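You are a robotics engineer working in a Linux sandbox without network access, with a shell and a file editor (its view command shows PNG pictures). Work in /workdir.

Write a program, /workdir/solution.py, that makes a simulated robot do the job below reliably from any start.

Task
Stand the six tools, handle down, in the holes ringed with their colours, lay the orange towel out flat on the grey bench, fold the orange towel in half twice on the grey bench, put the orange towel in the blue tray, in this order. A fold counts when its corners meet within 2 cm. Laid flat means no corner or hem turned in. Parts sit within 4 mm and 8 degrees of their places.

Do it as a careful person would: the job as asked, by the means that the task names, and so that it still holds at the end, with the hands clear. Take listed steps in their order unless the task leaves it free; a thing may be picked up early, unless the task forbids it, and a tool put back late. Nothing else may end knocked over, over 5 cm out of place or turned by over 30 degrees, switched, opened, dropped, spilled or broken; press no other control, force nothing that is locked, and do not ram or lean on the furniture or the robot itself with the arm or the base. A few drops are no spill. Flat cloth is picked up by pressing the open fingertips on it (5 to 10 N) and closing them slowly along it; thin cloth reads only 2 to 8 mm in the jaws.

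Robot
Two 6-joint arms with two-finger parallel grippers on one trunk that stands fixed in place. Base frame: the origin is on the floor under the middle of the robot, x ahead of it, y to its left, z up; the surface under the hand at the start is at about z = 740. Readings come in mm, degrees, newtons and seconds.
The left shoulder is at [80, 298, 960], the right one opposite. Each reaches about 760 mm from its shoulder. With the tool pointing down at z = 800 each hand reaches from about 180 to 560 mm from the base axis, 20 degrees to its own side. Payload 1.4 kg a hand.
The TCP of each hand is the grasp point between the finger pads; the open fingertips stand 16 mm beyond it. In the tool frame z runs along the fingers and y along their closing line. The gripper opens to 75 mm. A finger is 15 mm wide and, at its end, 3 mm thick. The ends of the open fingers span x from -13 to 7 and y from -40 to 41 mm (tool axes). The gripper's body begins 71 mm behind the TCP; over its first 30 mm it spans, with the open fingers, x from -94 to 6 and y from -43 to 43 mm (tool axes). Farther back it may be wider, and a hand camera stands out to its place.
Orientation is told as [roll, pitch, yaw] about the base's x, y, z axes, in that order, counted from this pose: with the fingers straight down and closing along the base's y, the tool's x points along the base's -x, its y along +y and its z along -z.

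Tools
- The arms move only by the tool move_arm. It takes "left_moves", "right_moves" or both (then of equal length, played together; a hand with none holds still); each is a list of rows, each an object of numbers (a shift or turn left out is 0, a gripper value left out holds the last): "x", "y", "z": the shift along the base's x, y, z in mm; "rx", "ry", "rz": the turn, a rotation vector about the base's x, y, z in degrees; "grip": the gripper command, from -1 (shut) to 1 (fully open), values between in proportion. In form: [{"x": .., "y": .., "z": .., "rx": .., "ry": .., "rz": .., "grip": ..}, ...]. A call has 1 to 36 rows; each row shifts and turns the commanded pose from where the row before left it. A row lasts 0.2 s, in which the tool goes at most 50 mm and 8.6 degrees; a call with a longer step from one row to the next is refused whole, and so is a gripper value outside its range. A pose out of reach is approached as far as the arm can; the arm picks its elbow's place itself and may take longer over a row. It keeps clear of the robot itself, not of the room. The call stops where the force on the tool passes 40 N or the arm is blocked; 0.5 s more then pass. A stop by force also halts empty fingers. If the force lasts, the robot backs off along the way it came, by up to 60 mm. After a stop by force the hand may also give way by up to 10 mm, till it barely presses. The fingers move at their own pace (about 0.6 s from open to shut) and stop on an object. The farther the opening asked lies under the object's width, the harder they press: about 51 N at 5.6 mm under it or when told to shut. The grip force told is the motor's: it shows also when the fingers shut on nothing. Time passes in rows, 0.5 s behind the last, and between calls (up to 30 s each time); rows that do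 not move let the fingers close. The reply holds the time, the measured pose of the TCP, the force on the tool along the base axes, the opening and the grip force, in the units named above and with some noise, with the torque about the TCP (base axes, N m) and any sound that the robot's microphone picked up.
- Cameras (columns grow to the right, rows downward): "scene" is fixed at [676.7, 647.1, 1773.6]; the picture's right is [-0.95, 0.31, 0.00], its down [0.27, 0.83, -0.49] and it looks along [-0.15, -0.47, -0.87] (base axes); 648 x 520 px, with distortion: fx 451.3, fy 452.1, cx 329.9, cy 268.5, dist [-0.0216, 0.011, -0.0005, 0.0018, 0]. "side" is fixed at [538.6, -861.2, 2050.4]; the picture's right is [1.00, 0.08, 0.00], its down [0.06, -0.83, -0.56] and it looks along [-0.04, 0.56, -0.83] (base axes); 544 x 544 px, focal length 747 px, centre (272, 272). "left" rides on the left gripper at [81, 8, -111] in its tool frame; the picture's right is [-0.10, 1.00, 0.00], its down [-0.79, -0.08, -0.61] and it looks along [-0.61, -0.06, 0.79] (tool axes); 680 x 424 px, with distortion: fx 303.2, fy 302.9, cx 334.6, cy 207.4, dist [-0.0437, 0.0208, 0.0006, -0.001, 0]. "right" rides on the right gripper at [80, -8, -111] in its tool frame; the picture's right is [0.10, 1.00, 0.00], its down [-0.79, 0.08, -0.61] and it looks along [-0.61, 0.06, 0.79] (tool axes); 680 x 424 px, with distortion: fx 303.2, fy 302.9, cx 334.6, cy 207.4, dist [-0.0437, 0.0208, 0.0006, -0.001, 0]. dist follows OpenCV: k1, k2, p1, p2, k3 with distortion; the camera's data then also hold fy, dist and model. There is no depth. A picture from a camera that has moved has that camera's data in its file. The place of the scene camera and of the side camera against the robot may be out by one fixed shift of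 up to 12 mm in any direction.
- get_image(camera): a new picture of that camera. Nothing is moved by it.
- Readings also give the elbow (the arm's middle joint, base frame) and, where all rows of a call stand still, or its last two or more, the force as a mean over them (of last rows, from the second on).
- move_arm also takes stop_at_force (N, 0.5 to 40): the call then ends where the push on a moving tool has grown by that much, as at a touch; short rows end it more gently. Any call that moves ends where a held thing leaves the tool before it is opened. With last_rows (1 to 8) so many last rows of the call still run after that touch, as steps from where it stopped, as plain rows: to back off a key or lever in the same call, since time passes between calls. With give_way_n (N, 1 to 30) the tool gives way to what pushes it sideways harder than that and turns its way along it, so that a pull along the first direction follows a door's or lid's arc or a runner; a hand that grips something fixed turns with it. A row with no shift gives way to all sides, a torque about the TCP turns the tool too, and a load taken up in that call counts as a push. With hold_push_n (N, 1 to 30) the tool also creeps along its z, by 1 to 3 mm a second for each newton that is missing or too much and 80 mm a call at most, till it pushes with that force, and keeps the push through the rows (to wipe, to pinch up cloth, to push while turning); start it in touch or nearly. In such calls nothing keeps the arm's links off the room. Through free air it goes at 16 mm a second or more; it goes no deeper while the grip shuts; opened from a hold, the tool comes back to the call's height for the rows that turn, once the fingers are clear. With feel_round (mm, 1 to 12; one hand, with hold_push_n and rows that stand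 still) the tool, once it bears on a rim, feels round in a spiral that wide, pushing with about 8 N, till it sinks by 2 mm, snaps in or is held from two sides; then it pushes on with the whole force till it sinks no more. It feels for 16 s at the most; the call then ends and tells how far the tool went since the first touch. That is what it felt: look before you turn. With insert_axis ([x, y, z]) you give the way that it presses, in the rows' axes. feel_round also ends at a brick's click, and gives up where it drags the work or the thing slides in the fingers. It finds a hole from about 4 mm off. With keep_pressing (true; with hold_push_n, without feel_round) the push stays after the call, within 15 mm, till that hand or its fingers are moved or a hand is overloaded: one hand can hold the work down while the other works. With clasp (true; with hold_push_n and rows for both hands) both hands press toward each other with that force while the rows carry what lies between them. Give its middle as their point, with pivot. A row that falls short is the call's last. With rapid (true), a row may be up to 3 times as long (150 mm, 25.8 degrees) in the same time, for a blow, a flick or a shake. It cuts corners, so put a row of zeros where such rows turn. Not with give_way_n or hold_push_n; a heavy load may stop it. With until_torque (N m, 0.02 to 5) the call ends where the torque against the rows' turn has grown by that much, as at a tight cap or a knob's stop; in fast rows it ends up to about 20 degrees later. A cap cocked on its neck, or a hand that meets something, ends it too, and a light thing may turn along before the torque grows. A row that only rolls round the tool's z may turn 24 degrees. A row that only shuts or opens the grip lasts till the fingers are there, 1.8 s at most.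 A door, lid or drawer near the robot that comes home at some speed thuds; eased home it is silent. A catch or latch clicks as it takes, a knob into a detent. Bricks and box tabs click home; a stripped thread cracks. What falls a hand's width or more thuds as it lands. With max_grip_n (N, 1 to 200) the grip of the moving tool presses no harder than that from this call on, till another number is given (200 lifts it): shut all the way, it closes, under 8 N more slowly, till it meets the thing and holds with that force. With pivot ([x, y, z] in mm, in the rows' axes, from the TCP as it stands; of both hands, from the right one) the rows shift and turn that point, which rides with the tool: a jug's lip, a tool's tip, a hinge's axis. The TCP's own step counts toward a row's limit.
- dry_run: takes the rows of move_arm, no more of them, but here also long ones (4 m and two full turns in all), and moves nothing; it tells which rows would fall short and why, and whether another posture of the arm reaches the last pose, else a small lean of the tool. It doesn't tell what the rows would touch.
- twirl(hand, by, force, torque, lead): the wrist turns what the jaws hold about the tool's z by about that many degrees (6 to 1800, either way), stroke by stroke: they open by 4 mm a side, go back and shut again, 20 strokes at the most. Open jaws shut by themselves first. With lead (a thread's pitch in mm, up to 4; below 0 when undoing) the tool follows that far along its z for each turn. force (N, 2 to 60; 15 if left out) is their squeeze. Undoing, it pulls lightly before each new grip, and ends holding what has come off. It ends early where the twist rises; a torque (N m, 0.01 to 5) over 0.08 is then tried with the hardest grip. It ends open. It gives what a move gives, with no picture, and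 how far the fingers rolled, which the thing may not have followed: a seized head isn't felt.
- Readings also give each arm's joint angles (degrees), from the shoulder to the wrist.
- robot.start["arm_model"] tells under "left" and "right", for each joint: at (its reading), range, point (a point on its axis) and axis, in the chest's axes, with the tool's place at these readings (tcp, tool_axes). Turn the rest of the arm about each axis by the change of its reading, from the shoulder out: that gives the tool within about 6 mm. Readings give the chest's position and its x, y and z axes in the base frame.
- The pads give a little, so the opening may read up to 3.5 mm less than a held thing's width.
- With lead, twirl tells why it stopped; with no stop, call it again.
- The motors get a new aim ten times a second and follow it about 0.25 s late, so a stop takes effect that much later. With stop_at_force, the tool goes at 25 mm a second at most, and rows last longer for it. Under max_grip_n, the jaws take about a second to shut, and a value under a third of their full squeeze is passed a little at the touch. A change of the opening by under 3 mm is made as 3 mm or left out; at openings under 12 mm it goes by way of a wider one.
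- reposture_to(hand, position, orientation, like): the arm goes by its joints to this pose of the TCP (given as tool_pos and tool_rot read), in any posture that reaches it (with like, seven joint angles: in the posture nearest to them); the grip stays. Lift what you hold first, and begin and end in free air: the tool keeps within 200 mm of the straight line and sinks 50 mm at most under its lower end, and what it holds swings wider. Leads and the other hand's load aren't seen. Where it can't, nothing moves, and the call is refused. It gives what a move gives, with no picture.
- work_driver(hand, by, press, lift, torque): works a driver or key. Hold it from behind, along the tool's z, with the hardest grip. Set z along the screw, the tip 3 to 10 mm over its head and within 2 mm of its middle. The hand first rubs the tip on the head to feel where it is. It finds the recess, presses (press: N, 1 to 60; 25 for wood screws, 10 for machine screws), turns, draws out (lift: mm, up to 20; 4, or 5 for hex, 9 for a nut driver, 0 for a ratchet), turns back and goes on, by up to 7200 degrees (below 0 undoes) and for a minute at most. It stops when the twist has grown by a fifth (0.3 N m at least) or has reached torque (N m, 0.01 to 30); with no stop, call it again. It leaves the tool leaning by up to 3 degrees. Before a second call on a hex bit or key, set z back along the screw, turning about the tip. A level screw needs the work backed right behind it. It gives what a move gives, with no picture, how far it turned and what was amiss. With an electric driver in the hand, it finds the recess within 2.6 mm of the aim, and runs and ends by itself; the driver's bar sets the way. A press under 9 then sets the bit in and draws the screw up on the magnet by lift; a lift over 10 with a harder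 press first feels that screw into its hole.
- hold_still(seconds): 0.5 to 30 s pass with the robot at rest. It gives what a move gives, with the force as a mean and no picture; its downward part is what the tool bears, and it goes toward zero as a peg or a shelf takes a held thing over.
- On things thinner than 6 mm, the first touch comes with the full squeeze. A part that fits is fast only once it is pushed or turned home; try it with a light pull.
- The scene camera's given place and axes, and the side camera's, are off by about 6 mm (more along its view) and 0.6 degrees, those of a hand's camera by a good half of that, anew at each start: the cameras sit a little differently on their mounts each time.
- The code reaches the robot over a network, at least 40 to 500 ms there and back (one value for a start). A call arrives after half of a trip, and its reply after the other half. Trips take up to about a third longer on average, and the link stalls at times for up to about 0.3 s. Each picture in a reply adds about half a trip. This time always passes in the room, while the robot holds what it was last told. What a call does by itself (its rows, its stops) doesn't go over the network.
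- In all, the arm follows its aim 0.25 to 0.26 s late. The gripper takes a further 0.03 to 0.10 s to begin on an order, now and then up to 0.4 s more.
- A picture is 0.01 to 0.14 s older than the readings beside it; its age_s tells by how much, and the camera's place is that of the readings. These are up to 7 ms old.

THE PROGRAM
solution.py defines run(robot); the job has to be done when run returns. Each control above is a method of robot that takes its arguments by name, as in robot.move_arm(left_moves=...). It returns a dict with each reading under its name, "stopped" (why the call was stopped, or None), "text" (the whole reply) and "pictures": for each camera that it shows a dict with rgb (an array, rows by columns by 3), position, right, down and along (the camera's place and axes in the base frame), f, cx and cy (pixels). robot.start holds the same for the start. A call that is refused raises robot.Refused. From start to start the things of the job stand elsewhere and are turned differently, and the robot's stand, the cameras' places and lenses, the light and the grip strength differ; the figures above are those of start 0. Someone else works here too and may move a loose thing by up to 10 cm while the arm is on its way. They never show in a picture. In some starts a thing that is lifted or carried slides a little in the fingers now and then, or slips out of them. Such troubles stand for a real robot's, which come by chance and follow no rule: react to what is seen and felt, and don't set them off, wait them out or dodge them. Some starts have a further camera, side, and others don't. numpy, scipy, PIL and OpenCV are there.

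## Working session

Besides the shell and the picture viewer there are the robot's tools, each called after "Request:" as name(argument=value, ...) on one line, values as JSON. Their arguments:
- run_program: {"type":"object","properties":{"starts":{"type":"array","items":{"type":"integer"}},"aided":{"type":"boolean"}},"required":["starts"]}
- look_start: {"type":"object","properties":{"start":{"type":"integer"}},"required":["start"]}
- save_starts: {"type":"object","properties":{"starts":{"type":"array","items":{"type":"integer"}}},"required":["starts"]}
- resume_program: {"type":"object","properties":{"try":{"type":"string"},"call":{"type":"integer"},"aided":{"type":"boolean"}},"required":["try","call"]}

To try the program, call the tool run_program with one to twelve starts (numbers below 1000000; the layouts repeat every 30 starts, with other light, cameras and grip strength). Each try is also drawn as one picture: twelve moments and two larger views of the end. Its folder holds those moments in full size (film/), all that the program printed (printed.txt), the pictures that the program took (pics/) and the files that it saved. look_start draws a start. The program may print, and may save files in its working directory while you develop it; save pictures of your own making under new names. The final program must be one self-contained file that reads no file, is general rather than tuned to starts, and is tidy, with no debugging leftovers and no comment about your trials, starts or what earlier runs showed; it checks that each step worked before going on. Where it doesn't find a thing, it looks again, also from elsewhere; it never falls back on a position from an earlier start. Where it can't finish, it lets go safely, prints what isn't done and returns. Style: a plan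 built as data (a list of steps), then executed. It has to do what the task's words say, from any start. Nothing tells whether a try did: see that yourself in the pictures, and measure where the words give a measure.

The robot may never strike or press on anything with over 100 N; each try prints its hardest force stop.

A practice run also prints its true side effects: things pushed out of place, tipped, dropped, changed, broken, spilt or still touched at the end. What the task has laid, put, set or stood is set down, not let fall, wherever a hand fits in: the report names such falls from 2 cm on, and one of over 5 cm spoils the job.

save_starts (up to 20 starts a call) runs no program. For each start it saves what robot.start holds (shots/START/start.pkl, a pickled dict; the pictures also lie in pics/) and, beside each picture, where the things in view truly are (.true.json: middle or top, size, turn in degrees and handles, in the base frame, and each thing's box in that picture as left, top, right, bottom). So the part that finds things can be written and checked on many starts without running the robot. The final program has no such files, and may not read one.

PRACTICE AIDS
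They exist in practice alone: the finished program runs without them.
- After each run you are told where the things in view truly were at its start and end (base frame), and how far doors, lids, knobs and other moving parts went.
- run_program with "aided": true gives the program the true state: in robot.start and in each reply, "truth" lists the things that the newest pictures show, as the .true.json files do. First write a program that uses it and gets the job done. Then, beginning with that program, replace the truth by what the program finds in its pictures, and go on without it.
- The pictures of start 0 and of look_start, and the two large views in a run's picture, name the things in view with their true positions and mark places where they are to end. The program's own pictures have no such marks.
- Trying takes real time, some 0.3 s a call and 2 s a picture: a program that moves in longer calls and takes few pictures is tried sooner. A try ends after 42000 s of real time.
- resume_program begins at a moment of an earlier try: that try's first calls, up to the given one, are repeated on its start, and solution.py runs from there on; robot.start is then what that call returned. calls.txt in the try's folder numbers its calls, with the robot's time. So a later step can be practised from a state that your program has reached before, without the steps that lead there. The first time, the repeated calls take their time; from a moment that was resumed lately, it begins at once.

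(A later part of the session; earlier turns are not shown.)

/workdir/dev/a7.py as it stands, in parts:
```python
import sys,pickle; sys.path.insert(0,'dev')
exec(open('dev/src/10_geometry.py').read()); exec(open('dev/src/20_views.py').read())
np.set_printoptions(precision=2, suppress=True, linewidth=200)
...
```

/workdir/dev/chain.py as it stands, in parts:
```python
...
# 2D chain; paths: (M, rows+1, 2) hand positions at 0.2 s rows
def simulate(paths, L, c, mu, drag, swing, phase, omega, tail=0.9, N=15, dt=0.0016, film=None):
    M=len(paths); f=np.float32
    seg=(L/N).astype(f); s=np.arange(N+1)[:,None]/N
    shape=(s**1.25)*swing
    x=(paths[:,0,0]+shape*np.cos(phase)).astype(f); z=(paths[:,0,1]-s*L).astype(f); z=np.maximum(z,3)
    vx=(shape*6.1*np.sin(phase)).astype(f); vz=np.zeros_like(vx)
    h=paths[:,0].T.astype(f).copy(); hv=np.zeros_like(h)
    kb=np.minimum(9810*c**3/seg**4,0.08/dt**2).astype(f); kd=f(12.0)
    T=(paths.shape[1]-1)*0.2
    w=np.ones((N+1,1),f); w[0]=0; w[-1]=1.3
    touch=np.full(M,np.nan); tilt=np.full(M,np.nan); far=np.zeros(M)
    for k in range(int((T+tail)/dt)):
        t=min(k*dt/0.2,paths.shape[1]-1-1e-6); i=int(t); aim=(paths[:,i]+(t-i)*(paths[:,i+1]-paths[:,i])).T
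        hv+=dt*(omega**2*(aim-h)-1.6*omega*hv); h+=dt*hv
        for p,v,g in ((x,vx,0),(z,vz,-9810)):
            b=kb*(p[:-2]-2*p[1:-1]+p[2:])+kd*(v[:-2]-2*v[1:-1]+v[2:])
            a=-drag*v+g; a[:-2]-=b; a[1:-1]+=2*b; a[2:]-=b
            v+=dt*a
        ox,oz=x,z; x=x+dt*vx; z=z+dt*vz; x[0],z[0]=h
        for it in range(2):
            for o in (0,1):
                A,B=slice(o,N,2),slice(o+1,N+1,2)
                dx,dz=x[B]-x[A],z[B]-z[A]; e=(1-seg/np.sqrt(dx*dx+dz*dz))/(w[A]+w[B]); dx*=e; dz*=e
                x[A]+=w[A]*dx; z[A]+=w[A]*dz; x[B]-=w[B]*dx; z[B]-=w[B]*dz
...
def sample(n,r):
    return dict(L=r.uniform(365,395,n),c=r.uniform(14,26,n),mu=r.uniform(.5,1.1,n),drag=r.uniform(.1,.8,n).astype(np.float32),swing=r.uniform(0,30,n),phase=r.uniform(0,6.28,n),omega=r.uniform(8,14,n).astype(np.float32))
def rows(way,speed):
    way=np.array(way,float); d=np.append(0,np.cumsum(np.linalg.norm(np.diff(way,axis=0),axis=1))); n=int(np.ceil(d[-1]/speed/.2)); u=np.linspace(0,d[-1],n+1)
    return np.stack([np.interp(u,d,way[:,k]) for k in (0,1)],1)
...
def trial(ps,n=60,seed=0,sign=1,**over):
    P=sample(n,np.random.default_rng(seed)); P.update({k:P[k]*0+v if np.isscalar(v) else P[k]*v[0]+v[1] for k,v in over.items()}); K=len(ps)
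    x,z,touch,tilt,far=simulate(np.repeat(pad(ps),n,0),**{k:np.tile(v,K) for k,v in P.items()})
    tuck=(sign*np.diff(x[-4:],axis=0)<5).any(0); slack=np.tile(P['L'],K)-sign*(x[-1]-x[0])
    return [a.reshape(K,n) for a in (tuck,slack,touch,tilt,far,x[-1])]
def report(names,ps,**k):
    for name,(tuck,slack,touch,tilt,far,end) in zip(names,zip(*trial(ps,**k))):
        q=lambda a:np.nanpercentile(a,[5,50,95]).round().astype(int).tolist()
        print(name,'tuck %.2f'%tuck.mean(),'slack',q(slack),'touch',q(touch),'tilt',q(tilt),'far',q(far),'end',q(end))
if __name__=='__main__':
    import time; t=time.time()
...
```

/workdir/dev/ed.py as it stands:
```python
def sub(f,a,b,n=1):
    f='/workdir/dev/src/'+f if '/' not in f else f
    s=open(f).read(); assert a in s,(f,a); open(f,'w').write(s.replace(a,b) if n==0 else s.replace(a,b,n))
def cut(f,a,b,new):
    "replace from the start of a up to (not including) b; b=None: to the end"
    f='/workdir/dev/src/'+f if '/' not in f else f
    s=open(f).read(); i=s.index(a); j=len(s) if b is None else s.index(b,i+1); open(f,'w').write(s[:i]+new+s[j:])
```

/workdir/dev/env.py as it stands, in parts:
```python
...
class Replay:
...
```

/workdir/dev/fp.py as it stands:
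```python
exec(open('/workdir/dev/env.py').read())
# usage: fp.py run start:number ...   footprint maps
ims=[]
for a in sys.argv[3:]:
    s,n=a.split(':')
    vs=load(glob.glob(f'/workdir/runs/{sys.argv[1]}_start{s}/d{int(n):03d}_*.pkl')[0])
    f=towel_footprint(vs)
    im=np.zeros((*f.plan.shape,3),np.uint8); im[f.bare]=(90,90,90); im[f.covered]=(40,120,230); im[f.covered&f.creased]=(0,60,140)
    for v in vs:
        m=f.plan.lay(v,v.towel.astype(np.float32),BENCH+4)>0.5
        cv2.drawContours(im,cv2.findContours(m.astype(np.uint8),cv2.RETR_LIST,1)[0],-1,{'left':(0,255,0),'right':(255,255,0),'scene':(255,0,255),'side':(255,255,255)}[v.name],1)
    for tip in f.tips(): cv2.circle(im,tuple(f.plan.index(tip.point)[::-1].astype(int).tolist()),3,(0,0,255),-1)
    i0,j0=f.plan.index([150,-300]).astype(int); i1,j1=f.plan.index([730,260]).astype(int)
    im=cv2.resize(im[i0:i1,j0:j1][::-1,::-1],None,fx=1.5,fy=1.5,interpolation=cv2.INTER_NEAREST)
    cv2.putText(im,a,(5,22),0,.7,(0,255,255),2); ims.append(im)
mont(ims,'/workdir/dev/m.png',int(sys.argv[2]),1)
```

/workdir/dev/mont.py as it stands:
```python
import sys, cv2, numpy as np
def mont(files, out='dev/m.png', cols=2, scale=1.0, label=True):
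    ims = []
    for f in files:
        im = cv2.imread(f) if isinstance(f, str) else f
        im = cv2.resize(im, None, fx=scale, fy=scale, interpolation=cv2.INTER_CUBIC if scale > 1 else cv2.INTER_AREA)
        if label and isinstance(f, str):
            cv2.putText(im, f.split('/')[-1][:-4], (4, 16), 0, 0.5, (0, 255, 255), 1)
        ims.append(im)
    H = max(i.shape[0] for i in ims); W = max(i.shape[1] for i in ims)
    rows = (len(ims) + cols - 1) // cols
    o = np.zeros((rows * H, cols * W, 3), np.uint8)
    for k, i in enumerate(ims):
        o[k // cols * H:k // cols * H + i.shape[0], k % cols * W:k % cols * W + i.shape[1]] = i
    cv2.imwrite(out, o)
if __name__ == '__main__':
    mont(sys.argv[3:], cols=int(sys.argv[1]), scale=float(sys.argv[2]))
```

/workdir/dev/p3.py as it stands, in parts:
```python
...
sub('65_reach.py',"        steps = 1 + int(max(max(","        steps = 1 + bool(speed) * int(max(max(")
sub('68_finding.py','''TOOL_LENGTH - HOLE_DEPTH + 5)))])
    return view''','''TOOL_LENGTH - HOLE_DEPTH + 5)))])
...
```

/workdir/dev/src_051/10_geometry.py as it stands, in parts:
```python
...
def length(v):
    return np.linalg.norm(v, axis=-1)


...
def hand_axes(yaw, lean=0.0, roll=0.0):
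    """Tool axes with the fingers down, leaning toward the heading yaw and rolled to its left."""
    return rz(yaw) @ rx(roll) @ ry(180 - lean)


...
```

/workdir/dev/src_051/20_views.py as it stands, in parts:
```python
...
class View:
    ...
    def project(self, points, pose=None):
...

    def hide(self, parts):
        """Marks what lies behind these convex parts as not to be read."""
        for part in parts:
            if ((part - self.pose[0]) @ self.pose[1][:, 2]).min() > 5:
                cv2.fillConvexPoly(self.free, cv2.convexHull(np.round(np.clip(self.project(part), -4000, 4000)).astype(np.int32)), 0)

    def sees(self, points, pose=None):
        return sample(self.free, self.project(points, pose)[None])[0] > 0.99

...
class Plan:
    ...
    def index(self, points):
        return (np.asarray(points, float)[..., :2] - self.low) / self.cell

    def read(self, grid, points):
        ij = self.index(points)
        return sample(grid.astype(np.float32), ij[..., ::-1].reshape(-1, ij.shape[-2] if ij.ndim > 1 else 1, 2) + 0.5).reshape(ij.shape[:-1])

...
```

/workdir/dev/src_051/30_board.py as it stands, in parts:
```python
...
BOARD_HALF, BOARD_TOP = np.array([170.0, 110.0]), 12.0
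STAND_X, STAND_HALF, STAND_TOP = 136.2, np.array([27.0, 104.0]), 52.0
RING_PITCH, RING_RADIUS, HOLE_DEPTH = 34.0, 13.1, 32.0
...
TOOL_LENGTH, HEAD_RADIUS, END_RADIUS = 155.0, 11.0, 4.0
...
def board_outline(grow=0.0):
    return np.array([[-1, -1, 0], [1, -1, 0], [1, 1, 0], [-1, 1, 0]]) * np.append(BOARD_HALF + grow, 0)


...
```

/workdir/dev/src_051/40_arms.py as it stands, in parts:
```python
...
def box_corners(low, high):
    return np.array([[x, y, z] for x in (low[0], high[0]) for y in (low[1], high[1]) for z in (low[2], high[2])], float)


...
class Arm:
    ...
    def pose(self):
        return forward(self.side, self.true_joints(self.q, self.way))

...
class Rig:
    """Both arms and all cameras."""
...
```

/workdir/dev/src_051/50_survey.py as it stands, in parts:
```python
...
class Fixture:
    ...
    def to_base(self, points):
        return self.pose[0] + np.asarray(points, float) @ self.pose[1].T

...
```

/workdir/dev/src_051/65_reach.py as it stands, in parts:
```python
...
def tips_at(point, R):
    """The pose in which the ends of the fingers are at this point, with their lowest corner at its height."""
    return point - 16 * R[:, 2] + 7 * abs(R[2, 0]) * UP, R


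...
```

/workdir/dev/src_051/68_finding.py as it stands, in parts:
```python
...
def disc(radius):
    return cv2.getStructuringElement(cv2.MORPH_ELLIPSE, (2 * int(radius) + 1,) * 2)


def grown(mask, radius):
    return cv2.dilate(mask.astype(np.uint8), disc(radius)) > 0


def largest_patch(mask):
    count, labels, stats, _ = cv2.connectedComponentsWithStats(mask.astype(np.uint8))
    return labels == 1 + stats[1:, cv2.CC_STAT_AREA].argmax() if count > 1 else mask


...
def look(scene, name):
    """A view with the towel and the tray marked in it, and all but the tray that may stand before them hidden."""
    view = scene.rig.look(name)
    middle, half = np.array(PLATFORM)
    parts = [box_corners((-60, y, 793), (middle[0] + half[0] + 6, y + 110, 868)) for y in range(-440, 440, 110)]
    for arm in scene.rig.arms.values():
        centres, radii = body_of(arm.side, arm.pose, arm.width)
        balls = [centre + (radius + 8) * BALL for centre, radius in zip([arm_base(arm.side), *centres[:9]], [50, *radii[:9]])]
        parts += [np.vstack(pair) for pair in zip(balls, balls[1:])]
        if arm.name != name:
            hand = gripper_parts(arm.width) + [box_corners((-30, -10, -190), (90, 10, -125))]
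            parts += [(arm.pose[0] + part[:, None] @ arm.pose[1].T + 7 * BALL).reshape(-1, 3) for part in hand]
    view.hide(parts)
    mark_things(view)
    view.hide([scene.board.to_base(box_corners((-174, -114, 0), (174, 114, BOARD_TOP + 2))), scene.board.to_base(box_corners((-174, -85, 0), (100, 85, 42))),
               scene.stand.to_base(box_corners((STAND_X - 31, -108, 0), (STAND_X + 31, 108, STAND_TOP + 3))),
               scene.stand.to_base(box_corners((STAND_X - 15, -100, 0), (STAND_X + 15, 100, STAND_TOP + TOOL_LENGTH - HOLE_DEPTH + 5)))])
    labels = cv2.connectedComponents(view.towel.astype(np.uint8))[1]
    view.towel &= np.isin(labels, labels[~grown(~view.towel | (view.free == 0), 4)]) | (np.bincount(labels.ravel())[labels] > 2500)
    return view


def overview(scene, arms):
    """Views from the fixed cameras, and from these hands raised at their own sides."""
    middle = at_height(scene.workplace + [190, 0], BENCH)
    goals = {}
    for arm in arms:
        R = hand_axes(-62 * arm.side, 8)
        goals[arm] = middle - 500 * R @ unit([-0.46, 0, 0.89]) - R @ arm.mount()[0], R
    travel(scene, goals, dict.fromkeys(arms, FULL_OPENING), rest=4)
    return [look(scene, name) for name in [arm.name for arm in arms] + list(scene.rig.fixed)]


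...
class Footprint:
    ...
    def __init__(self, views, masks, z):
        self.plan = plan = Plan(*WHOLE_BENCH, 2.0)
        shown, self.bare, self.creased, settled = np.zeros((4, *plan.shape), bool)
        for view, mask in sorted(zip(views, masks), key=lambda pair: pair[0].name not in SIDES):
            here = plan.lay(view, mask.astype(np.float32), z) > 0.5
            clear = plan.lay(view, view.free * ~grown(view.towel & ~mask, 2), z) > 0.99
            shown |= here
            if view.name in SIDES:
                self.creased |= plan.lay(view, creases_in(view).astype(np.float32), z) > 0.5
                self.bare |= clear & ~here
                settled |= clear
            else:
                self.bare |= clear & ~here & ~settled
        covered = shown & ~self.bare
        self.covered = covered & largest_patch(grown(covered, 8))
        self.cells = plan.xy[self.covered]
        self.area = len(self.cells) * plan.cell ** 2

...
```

```bash
cd /workdir/dev; cat > p4.py <<'EOF'
from ed import *
# --- board zone
cut('68_finding.py',"    view.hide([scene.board.to_base(box_corners((-174","\n\ndef overview",'''    view.hide([scene.stand.to_base(box_corners((STAND_X - 15, -100, 0), (STAND_X + 15, 100, STAND_TOP + TOOL_LENGTH - HOLE_DEPTH + 5)))])
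    board = view.covered_by([scene.board.to_base(box_corners((-175, -115, 0), (175, 115, BOARD_TOP + 2))),
                             scene.board.to_base(box_corners((-174, -85, 0), (100, 85, 42))),
                             scene.stand.to_base(box_corners((STAND_X - 32, -109, 0), (STAND_X + 32, 109, STAND_TOP + 3)))])
    view.free[board & ~view.covered_by([scene.board.to_base(board_outline(5))])] = 0
    # the board shines orange beside the towel, so only a wide patch on it counts
    wide = cv2.morphologyEx(view.towel.astype(np.uint8), cv2.MORPH_OPEN, disc(min(22 * view.focal[0] / length(view.pose[0] - scene.board.pose[0]), 30)))
    view.towel &= ~board | (wide > 0)
    return view
''')
cut('20_views.py',"    def hide(self, parts):","    def sees(",'''    def covered_by(self, parts):
        """The pixels in which these convex parts show."""
        mask = np.zeros(self.free.shape, np.uint8)
        for part in parts:
            if ((part - self.pose[0]) @ self.pose[1][:, 2]).min() > 5:
                cv2.fillConvexPoly(mask, cv2.convexHull(np.round(np.clip(self.project(part), -4000, 4000)).astype(np.int32)), 1)
        return mask > 0

    def hide(self, parts):
        """Marks what lies behind these convex parts as not to be read."""
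        self.free[self.covered_by(parts)] = 0

''')
sub('68_finding.py',"        self.covered = covered & largest_patch(grown(covered, 8))","        self.covered = covered & largest_patch(grown(cv2.erode(covered.astype(np.uint8), disc(3)), 11))")
EOF
python3 p4.py
cat > chain6.py <<'EOF'
from chain import *
def build(p,end,speed): 
    p=np.array(p,float); return np.vstack([p,p[-1:],p[-1:],p[-1:],rows([p[-1],np.array(end)+.01],speed)])
FAR={0: ((171, 420), (247, 426), (336, 429), (341, 408), (319, 339), (286, 260), (234, 207), (197, 180)),
 1: ((180, 420), (235, 426), (320, 432), (360, 428), (340, 390), (310, 315), (275, 245), (230, 195), (195, 170)),
 2: ((263, 420), (294, 431), (367, 438), (397, 428), (355, 383), (331, 314), (289, 256), (232, 207), (173, 165)),
 3:((180,420),(235,426),(320,432),(375,430),(375,420),(345,385),(310,315),(275,245),(230,195),(195,170)),
 4:((180,420),(235,426),(320,432),(380,428),(360,405),(305,350),(250,280),(205,215),(180,170)),
 5:((180,410),(235,415),(320,420),(380,418),(365,400),(335,370),(295,320),(250,260),(210,200),(190,170))}
NEAR={0: ((283, 420), (214, 424), (148, 432), (171, 404), (182, 319), (194, 238), (219, 204)),
 1: ((290, 420), (230, 424), (160, 432), (140, 425), (165, 380), (185, 305), (210, 235), (235, 200))}
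if __name__=='__main__':
  for over in (dict(),dict(omega=(0.5,0)),dict(drag=(3,.5)),dict(L=(1,15)),dict(c=(0.7,0))):
    print(over)
    report(['T%d'%k for k in FAR],[build(p,(33,10),90) for p in FAR.values()],**over)
    report(['A%d'%k for k in NEAR],[build([(340-x,z) for x,z in p],(5,35),130) for p in NEAR.values()],**over)
EOF
time python3 chain6.py; grep -h "hang\|thrown" ../runs/051_start{14,16,4,1}/log.txt | tail -32 | cut -c1-200
```

```text
{}
T0 tuck 0.00 slack [-1, 0, 0] touch [463, 492, 509] tilt [31, 37, 44] far [469, 500, 517] end [399, 415, 426]
T1 tuck 0.00 slack [-1, 0, 0] touch [454, 478, 499] tilt [28, 34, 40] far [471, 494, 512] end [399, 414, 426]
T2 tuck 0.00 slack [-1, 0, 0] touch [468, 492, 511] tilt [28, 37, 43] far [480, 505, 523] end [399, 415, 426]
T3 tuck 0.00 slack [17, 50, 98] touch [407, 442, 469] tilt [17, 25, 31] far [489, 513, 530] end [307, 365, 399]
T4 tuck 0.00 slack [36, 51, 98] touch [431, 461, 485] tilt [31, 38, 43] far [494, 519, 536] end [308, 362, 386]
T5 tuck 0.00 slack [48, 53, 102] touch [411, 449, 476] tilt [21, 29, 36] far [494, 518, 535] end [302, 358, 374]
A0 tuck 0.02 slack [63, 75, 96] touch [286, 317, 333] tilt [31, 44, 52] far [290, 321, 336] end [282, 310, 329]
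A1 tuck 0.00 slack [102, 114, 130] touch [284, 307, 324] tilt [23, 27, 31] far [297, 320, 337] end [247, 271, 290]
{'omega': (0.5, 0)}
T0 tuck 0.22 slack [-1, 0, 104] touch [372, 434, 472] tilt [11, 22, 31] far [401, 444, 475] end [322, 406, 424]
T1 tuck 0.05 slack [-1, 0, 21] touch [405, 441, 474] tilt [14, 24, 31] far [413, 451, 481] end [385, 410, 425]
T2 tuck 0.05 slack [-1, 0, 3] touch [421, 456, 488] tilt [13, 23, 31] far [430, 465, 492] end [397, 413, 425]
T3 tuck 0.00 slack [3, 30, 51] touch [393, 425, 454] tilt [11, 19, 25] far [429, 472, 504] end [351, 376, 421]
T4 tuck 0.00 slack [18, 36, 51] touch [411, 438, 469] tilt [18, 26, 35] far [430, 472, 506] end [351, 377, 406]
T5 tuck 0.00 slack [14, 34, 60] touch [400, 433, 463] tilt [13, 20, 28] far [430, 473, 507] end [342, 379, 410]
A0 tuck 0.27 slack [97, 129, 182] touch [211, 260, 291] tilt [10, 21, 30] far [236, 264, 291] end [210, 258, 287]
A1 tuck 0.08 slack [108, 123, 153] touch [234, 272, 304] tilt [12, 20, 27] far [247, 281, 307] end [233, 260, 285]
{'drag': (3, 0.5)}
T0 tuck 0.28 slack [-1, 0, 104] touch [390, 445, 482] tilt [7, 28, 38] far [427, 448, 484] end [317, 405, 425]
T1 tuck 0.10 slack [-1, 0, 52] touch [423, 449, 475] tilt [14, 24, 33] far [433, 456, 481] end [374, 410, 425]
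T2 tuck 0.08 slack [-1, 0, 52] touch [440, 466, 489] tilt [12, 27, 37] far [452, 473, 496] end [374, 411, 425]
T3 tuck 0.00 slack [-1, 0, 48] touch [417, 441, 459] tilt [18, 21, 25] far [451, 474, 502] end [358, 412, 426]
T4 tuck 0.00 slack [-1, 8, 49] touch [432, 454, 475] tilt [25, 32, 37] far [454, 478, 507] end [367, 401, 425]
T5 tuck 0.00 slack [-1, 8, 49] touch [416, 446, 468] tilt [20, 25, 31] far [455, 478, 507] end [358, 403, 425]
A0 tuck 0.33 slack [78, 112, 167] touch [226, 272, 306] tilt [8, 28, 43] far [254, 277, 307] end [226, 268, 302]
A1 tuck 0.12 slack [102, 112, 141] touch [257, 278, 300] tilt [13, 21, 26] far [263, 285, 307] end [254, 272, 284]
{'L': (1, 15)}
T0 tuck 0.12 slack [-1, 0, 108] touch [373, 498, 518] tilt [0, 41, 48] far [463, 506, 520] end [333, 425, 439]
T1 tuck 0.05 slack [-1, 0, 51] touch [462, 493, 511] tilt [23, 32, 37] far [476, 497, 515] end [388, 428, 440]
T2 tuck 0.05 slack [-1, 0, 3] touch [470, 505, 518] tilt [17, 33, 40] far [481, 509, 525] end [412, 428, 440]
T3 tuck 0.00 slack [0, 51, 54] touch [440, 470, 494] tilt [22, 28, 33] far [492, 517, 534] end [364, 380, 434]
T4 tuck 0.00 slack [24, 48, 62] touch [459, 488, 506] tilt [33, 40, 46] far [499, 523, 540] end [357, 384, 411]
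T5 tuck 0.00 slack [21, 51, 102] touch [173, 464, 494] tilt [-1, 33, 40] far [497, 522, 539] end [319, 379, 416]
A0 tuck 0.18 slack [65, 84, 172] touch [226, 314, 337] tilt [5, 40, 51] far [286, 319, 343] end [240, 311, 335]
A1 tuck 0.05 slack [101, 108, 136] touch [290, 319, 336] tilt [22, 27, 31] far [301, 324, 339] end [270, 290, 310]
{'c': (0.7, 0)}
T0 tuck 0.00 slack [-1, 0, 0] touch [463, 493, 509] tilt [31, 38, 45] far [470, 500, 517] end [399, 415, 426]
T1 tuck 0.00 slack [-1, 0, 0] touch [454, 478, 499] tilt [28, 34, 39] far [471, 494, 512] end [399, 414, 426]
T2 tuck 0.00 slack [-1, 0, 0] touch [468, 492, 511] tilt [29, 36, 43] far [481, 506, 523] end [399, 415, 426]
T3 tuck 0.00 slack [48, 51, 98] touch [407, 442, 469] tilt [18, 25, 32] far [489, 513, 530] end [308, 364, 375]
T4 tuck 0.00 slack [38, 52, 99] touch [431, 461, 485] tilt [32, 38, 44] far [494, 518, 536] end [306, 360, 376]
T5 tuck 0.00 slack [48, 53, 102] touch [411, 449, 475] tilt [22, 32, 37] far [494, 518, 535] end [302, 353, 374]
A0 tuck 0.05 slack [63, 75, 97] touch [286, 317, 334] tilt [32, 45, 53] far [290, 321, 336] end [280, 311, 328]
A1 tuck 0.00 slack [101, 112, 130] touch [284, 307, 324] tilt [23, 27, 31] far [297, 321, 337] end [247, 272, 291]
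 192.7 #87   hang 3.1 2.5 | [[543,130,764],[559,-161,791],[561,-131,1144],[553,135,1165]] 0.11
 195.4 #88   thrown 2.7 7 [225.4 118.1 199.7] [ 224.5 -135.8  201.4] | [[332,115,744],[397,-156,743],[492,-136,928],[497,130,945]] 0.46
 256.7 #119   hang 4.5 4.0 | [[567,145,1153],[550,-121,1128],[573,-150,818],[598,143,812]] 0.12
 259.7 #120   thrown 3.0 8 [236.7 112.2 195.7] [ 242.8 -129.   198.1] | [[502,138,923],[493,-120,918],[353,-152,744],[357,143,743]] 0.42
 270.6 #124   hang 4.0 4.0 | [[553,136,1136],[542,-121,1124],[505,-148,816],[549,141,802]] 0.12
 273.3 #125   thrown 2.7 7 [223.1 115.  200.2] [ 223.1 -127.9  204.5] | [[487,140,927],[474,-118,924],[339,-133,743],[353,159,743]] 0.42
 331.5 #152   hang 3.8 2.9 | [[471,171,779],[472,-126,782],[446,-103,1163],[450,139,1153]] 0.1
 335.2 #153   thrown 3.7 9 [194.7 123.  152.7] [ 191.8 -123.5  153.5] | [[675,173,743],[696,-125,743],[462,-102,898],[468,138,892]] 0.57
 347.9 #157   hang 3.6 2.9 | [[548,164,773],[561,-132,779],[528,-102,1162],[532,135,1148]] 0.1
 351.6 #158   thrown 3.7 9 [176.1 122.8 159.4] [ 177.9 -120.5  163.7] | [[677,173,743],[697,-124,743],[447,-98,907],[448,138,898]] 0.62
 364.2 #162   hang 3.6 2.9 | [[462,173,775],[474,-124,775],[435,-103,1163],[441,138,1152]] 0.1
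 367.6 #163   thrown 3.4 8 [199.3 124.4 182.4] [ 196.3 -122.7  178.6] | [[657,164,743],[683,-119,743],[466,-101,923],[472,140,921]] 0.53
 116.3 #60   hang 75.1 2.7 | [[476,-112,744],[435,-175,857],[417,-144,1243],[486,-212,977]] 0.09
 118.6 #61   thrown 2.3 8 [176.2 -46.2 279.7] | [[605,-39,743],[494,-93,743],[446,-126,1027],[449,-222,757]] 0.28
 151.5 #77   hang 4.8 2.7 | [[591,118,1017],[575,15,831],[601,-317,1044],[639,-145,828]] 0.25
 154.0 #78   thrown 2.5 7 [101.1 194.7 118.8] [  97.4 -239.1  118.5] | [[351,123,850],[403,15,743],[373,-317,864],[470,-127,747]] 0.29
 191.5 #98   hang 3.7 2.7 | [[540,65,769],[572,-226,775],[548,-208,1175],[544,43,1159]] 0.09
 194.1 #99   thrown 2.6 7 [217.1 123.2 182.9] [ 222.6 -133.   201.1] | [[304,89,743],[317,-180,744],[491,-203,951],[481,45,927]] 0.48
 205.3 #103   hang 3.7 2.7 | [[553,65,760],[574,-226,767],[554,-209,1167],[551,41,1149]] 0.1
 208.2 #104   thrown 2.9 8 [237.1 120.1 195. ] [ 238.2 -134.6  197.7] | [[322,92,743],[317,-196,756],[507,-205,949],[501,42,940]] 0.51
 258.7 #130   hang 3.7 2.4 | [[431,52,1157],[431,-222,1173],[455,-210,762],[439,82,775]] 0.09
 261.8 #131   thrown 3.1 8 [197.6 132.7 180.1] [ 194.2 -139.2  176.6] | [[461,47,922],[468,-223,933],[589,-163,743],[704,87,743]] 0.58
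 273.8 #135   hang 3.4 2.4 | [[524,53,1157],[520,-222,1171],[511,-209,759],[541,85,773]] 0.07
 277.0 #136   thrown 3.2 9 [174.8 132.9 167.6] [ 173.9 -138.6  162.9] | [[438,48,909],[447,-224,918],[630,-218,743],[672,75,743]] 0.61
 288.8 #140   hang 3.4 2.4 | [[439,53,1157],[441,-223,1171],[437,-223,759],[437,73,767]] 0.07
 292.0 #141   thrown 3.2 9 [198.8 135.  167.7] [ 197.6 -139.   154.7] | [[464,49,913],[472,-225,911],[674,-217,743],[661,76,743]] 0.58
 348.5 #173   hang 4.4 3.4 | [[435,41,1160],[429,-205,1168],[404,-251,798],[427,40,779]] 0.12
 351.9 #174   thrown 3.4 8 [193.  122.3 158.7] [ 196.2 -128.3  177.2] | [[457,37,901],[466,-205,931],[655,-260,743],[658,37,743]] 0.54
 364.0 #178   hang 4.4 3.1 | [[524,43,1159],[518,-203,1167],[543,-255,793],[540,41,774]] 0.12
 367.4 #179   thrown 3.4 9 [176.6 121.3 173.5] [ 174.6 -129.2  164.9] | [[441,36,917],[444,-206,917],[660,-236,743],[718,46,743]] 0.69
 379.6 #183   hang 4.1 2.7 | [[441,43,1157],[439,-204,1163],[449,-254,784],[463,42,768]] 0.11
 383.2 #184   thrown 3.6 9 [195.9 125.6 167.3] [ 190.9 -129.8  151.2] | [[459,40,909],[462,-206,904],[692,-263,743],[643,10,743]] 0.63
real	0m6.984s
user	0m7.059s
sys	0m0.012s
```

```bash
cd /workdir/dev; python3 - <<'EOF'
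s=open('chain.py').read()
s=s.replace("omega, tail=0.9","omega, curl=0.0, tail=0.9")
s=s.replace("""        for p,v,g in ((x,vx,0),(z,vz,-9810)):
            b=kb*(p[:-2]-2*p[1:-1]+p[2:])""","""        for p,v,g,nrm in ((x,vx,0,z[:-2]-z[2:]),(z,vz,-9810,x[2:]-x[:-2])):
            b=kb*(p[:-2]-2*p[1:-1]+p[2:]-cu*nrm)""")
s=s.replace("    T=(paths.shape[1]-1)*0.2","    cu=((np.arange(N-1)>N-6)[:,None]*curl*seg/2).astype(f)\n    T=(paths.shape[1]-1)*0.2")
s=s.replace("drag=r.uniform(.1,.8,n)","curl=r.uniform(-1,1,n)/60,drag=r.uniform(.3,2,n)").replace("omega=r.uniform(8,14,n)","omega=r.uniform(5,9,n)").replace("c=r.uniform(14,26,n)","c=r.uniform(18,30,n)")
open('chain.py','w').write(s)
s=open('chain6.py').read()
s=s[:s.index("if __name__")]+'''SIDE={0:np.vstack([rows([(40,392),(-45,350),(-198,168)],110)]),
 1:((45,392),(-15,390),(-80,372),(-140,335),(-185,290),(-210,250)),
 2:((-50,395),(-10,398),(15,398),(-15,390),(-75,370),(-130,335),(-180,290),(-210,250)),
 3:rows([(70,385),(-60,358),(-210,250)],150),
 4:((45,392),(-15,392),(-80,385),(-140,360),(-185,310),(-210,250)),
 5:((45,392),(5,392),(-40,385),(-85,368),(-130,340),(-175,300),(-210,250)),
 6:((45,405),(-25,400),(-95,375),(-155,320),(-200,265),(-210,250))}
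if __name__=='__main__':
  for over in (dict(),dict(curl=(2,0))):
    print(over)
    report(['T%d'%k for k in FAR],[build(p,(33,10),90) for p in FAR.values()],n=150,**over)
    report(['A%d'%k for k in NEAR],[build([(340-x,z) for x,z in p],(5,35),130) for p in NEAR.values()],n=150,**over)
    report(['Y%d'%k for k in SIDE],[build(p,(-205,168),130) for p in SIDE.values()],n=150,**over)
'''
open('chain6.py','w').write(s)
EOF
time python3 chain6.py
```

```text
{}
T0 tuck 0.40 slack [-1, 0, 104] touch [381, 432, 476] tilt [7, 22, 35] far [412, 446, 482] end [319, 401, 424]
T1 tuck 0.10 slack [-1, 0, 52] touch [413, 444, 473] tilt [11, 23, 35] far [420, 452, 479] end [371, 411, 427]
T2 tuck 0.09 slack [-1, 0, 52] touch [432, 459, 487] tilt [11, 23, 35] far [439, 466, 490] end [372, 412, 427]
T3 tuck 0.00 slack [-1, 0, 50] touch [408, 434, 462] tilt [10, 20, 30] far [442, 469, 500] end [362, 410, 426]
T4 tuck 0.00 slack [-1, 19, 51] touch [424, 446, 476] tilt [17, 28, 38] far [442, 471, 503] end [354, 391, 425]
T5 tuck 0.00 slack [-1, 17, 51] touch [410, 439, 471] tilt [12, 22, 33] far [443, 471, 503] end [355, 396, 425]
A0 tuck 0.43 slack [91, 128, 177] touch [216, 256, 296] tilt [6, 21, 34] far [236, 272, 304] end [216, 255, 294]
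A1 tuck 0.17 slack [104, 117, 144] touch [248, 274, 302] tilt [9, 19, 30] far [254, 282, 308] end [245, 266, 289]
Y0 tuck 0.20 slack [133, 148, 176] touch [0, 37, 55] tilt [-5, 1, 9] far [40, 52, 70] end [-3, 31, 48]
Y1 tuck 0.00 slack [194, 219, 241] touch [-28, 25, 59] tilt [-2, 10, 20] far [45, 53, 70] end [-77, -43, -9]
Y2 tuck 0.06 slack [196, 215, 247] touch [-58, 15, 48] tilt [-2, 14, 25] far [18, 43, 67] end [-78, -39, -10]
Y3 tuck 0.00 slack [155, 165, 177] touch [8, 66, 85] tilt [-4, 1, 10] far [70, 82, 97] end [-12, 10, 32]
Y4 tuck 0.00 slack [226, 254, 279] touch [-86, -15, 59] tilt [-3, 4, 16] far [45, 53, 70] end [-114, -75, -40]
Y5 tuck 0.01 slack [188, 211, 238] touch [-63, 9, 59] tilt [-4, 3, 13] far [45, 53, 70] end [-76, -35, -1]
Y6 tuck 0.00 slack [202, 223, 245] touch [-40, 1, 35] tilt [6, 15, 24] far [45, 52, 70] end [-81, -47, -16]
{'curl': (2, 0)}
T0 tuck 0.37 slack [-1, 0, 104] touch [381, 432, 476] tilt [4, 22, 41] far [412, 449, 482] end [319, 400, 426]
T1 tuck 0.15 slack [-1, 0, 52] touch [413, 443, 473] tilt [6, 22, 42] far [423, 452, 479] end [369, 411, 427]
T2 tuck 0.15 slack [-1, 0, 52] touch [431, 459, 487] tilt [5, 23, 41] far [441, 466, 491] end [369, 411, 427]
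T3 tuck 0.00 slack [-1, 0, 50] touch [407, 433, 460] tilt [2, 20, 35] far [443, 468, 499] end [362, 411, 426]
T4 tuck 0.00 slack [-1, 17, 51] touch [424, 445, 475] tilt [9, 27, 44] far [444, 471, 502] end [354, 396, 425]
T5 tuck 0.00 slack [-1, 14, 51] touch [409, 437, 470] tilt [4, 22, 38] far [444, 471, 502] end [354, 396, 425]
A0 tuck 0.43 slack [90, 129, 177] touch [217, 256, 296] tilt [3, 21, 40] far [238, 275, 303] end [217, 255, 294]
A1 tuck 0.22 slack [101, 117, 145] touch [247, 273, 303] tilt [1, 19, 37] far [257, 283, 311] end [245, 267, 294]
Y0 tuck 0.25 slack [133, 149, 174] touch [-3, 37, 55] tilt [-9, 1, 14] far [40, 53, 69] end [-7, 29, 49]
Y1 tuck 0.00 slack [194, 220, 243] touch [-31, 23, 59] tilt [-2, 7, 23] far [45, 55, 70] end [-77, -44, -8]
Y2 tuck 0.07 slack [194, 216, 250] touch [-57, 13, 47] tilt [-3, 12, 30] far [18, 44, 70] end [-80, -42, -8]
Y3 tuck 0.01 slack [156, 166, 179] touch [0, 65, 85] tilt [-6, 0, 14] far [70, 83, 98] end [-14, 8, 31]
Y4 tuck 0.01 slack [223, 255, 284] touch [-88, -21, 59] tilt [-7, 3, 20] far [45, 55, 70] end [-115, -79, -39]
Y5 tuck 0.03 slack [186, 214, 240] touch [-66, 3, 59] tilt [-8, 2, 16] far [45, 55, 70] end [-78, -37, -3]
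Y6 tuck 0.00 slack [204, 225, 247] touch [-42, -1, 32] tilt [1, 16, 30] far [45, 54, 70] end [-81, -48, -16]
real	0m6.660s
user	0m6.698s
sys	0m0.044s
```

```bash
cd /workdir/dev; cat > chain7.py <<'EOF'
from chain import *
import sys
CASES=dict(toward=dict(L=(360,402),smin=170,smax=385,end=(33,10),far=520,slack=3,speed=90,hmin=405,hmax=435,
   m=((180,420),(235,426),(320,432),(375,430),(375,420),(345,385),(310,315),(275,245),(230,195),(195,170))),
 away=dict(L=(345,402),smin=40,smax=205,end=(5,35),far=345,endmin=250,speed=130,hmin=405,hmax=435,
   m=((50,420),(110,424),(180,432),(200,428),(195,415),(170,375),(150,305),(125,235),(100,200))),
 side=dict(L=(362,392),smin=150,smax=255,end=(5,168),far=300,endmin=200,speed=130,hmin=385,hmax=415,
   m=((255,395),(200,392),(140,368),(100,325),(60,285),(30,255),(5,245))))
name=sys.argv[1]; c=CASES[name]; L=c['L']; over=dict(L=((L[1]-L[0])/30,L[0]-365*(L[1]-L[0])/30),swing=(1.5,0),curl=(3,0),omega=(1.25,-2.3))
def build(v):
    p=v.reshape(-1,2).copy(); p[:,0]=np.clip(p[:,0],c['end'][0],c['smax']); p[0,0]=max(p[0,0],c['smin']); p[:,1]=np.clip(p[:,1],40,c['hmax']); p[0,1]=max(p[0,1],c['hmin'])
    return np.vstack([p,p[-1:],p[-1:],p[-1:],rows([p[-1],np.array(c['end'])+.01],c['speed'])]),p
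r=np.random.default_rng(2); m=np.array(c['m'],float).ravel(); C=np.diag(np.full(len(m),14.**2))
report(['first'],[build(m)[0]],n=600,seed=99,**over)
for g in range(30):
    V=r.multivariate_normal(m,C,36); V[0]=m
    B=[build(v) for v in V]
    tuck,slack,touch,tilt,far,end=trial([b[0] for b in B],n=90,seed=g,**over)
    cost=6*tuck+np.clip(20-np.nan_to_num(tilt),0,50)/60+np.clip(far-c['far'],0,100)/40
    cost=(cost+(np.clip(slack-c['slack'],0,30)/30 if 'slack' in c else np.clip(c['endmin']-end,0,100)/50)).mean(1)
    for i,(b,v) in enumerate(zip(B,V)):
        d=np.diff(np.vstack([b[1][:1],b[1],b[1][-1:]]),axis=0); cost[i]+=np.clip(np.linalg.norm(d,axis=1)-90,0,None).sum()/40+(np.diff(d,axis=0)**2).sum()/1.5e5+abs(v-b[1].ravel()).sum()/300
    o=cost.argsort()[:9]; wt=np.log(9.5)-np.log(np.arange(1,10)); wt/=wt.sum(); D=V[o]-m
    C=0.8*C+0.2*(D.T*wt)@D+np.eye(len(m))*.5; m=m+wt@D
print(name,cost[0].round(2),build(m)[1].round().astype(int).tolist())
report(['best'],[build(m)[0]],n=600,seed=99,**over)
EOF
(python3 chain7.py toward > /tmp/t.txt & python3 chain7.py side > /tmp/s.txt; python3 chain7.py away > /tmp/a.txt; wait); cat /tmp/t.txt /tmp/s.txt /tmp/a.txt; python3 fp.py 051 4 2:14 >/dev/null; python3 - <<'EOF'
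exec(open('/workdir/dev/env.py').read())
r=Replay('051_start4'); rig=Rig(r); arm=rig.right
for y0 in (-90,-30,5,40):
    print(y0,[[round(arm.slack(tips_at(np.array([x,y0-128,741.]),hand_axes(yaw,lean,0)))) for lean in (-5,-15,-25,-35)] for x in (260,280) for yaw in (-95,-90,-80)])
EOF
```

```text
first tuck 0.11 slack [-1, 2, 52] touch [388, 427, 464] tilt [-11, 18, 43] far [426, 464, 500] end [350, 408, 433]
toward 0.81 [[176, 417], [224, 429], [306, 429], [385, 435], [383, 425], [327, 364], [308, 288], [256, 230], [222, 197], [206, 191]]
best tuck 0.05 slack [-1, 0, 47] touch [416, 455, 492] tilt [-4, 26, 54] far [439, 481, 521] end [376, 414, 434]
first tuck 0.04 slack [166, 186, 226] touch [185, 226, 257] tilt [-13, 9, 32] far [255, 270, 295] end [149, 196, 228]
side 0.49 [[255, 387], [200, 380], [148, 355], [102, 326], [52, 287], [24, 256], [18, 238]]
best tuck 0.03 slack [152, 171, 204] touch [214, 244, 277] tilt [-11, 3, 30] far [255, 271, 295] end [170, 212, 239]
first tuck 0.28 slack [141, 159, 194] touch [175, 227, 271] tilt [-18, 12, 37] far [241, 272, 304] end [165, 219, 257]
away 1.15 [[42, 422], [50, 431], [124, 425], [205, 434], [205, 435], [152, 371], [131, 297], [124, 236], [118, 213]]
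best tuck 0.08 slack [117, 137, 167] touch [223, 265, 308] tilt [-4, 25, 52] far [251, 294, 334] end [192, 243, 283]
-90 [[16, 15, 16, 19], [18, 17, 19, 23], [21, 22, 25, 30], [17, 20, 21, 23], [22, 22, 24, 27], [25, 27, 30, 34]]
-30 [[0, 7, 13, 13], [6, 13, 16, 17], [16, 22, 23, 25], [2, 8, 15, 18], [7, 14, 21, 22], [18, 25, 28, 30]]
5 [[-8, -2, 3, 9], [-2, 4, 10, 15], [9, 15, 22, 24], [-6, 0, 5, 10], [0, 6, 11, 17], [11, 17, 23, 29]]
40 [[-15, -11, -6, -3], [-9, -4, 0, 4], [2, 8, 13, 18], [-12, -8, -4, -1], [-7, -2, 2, 6], [4, 10, 15, 20]]
```

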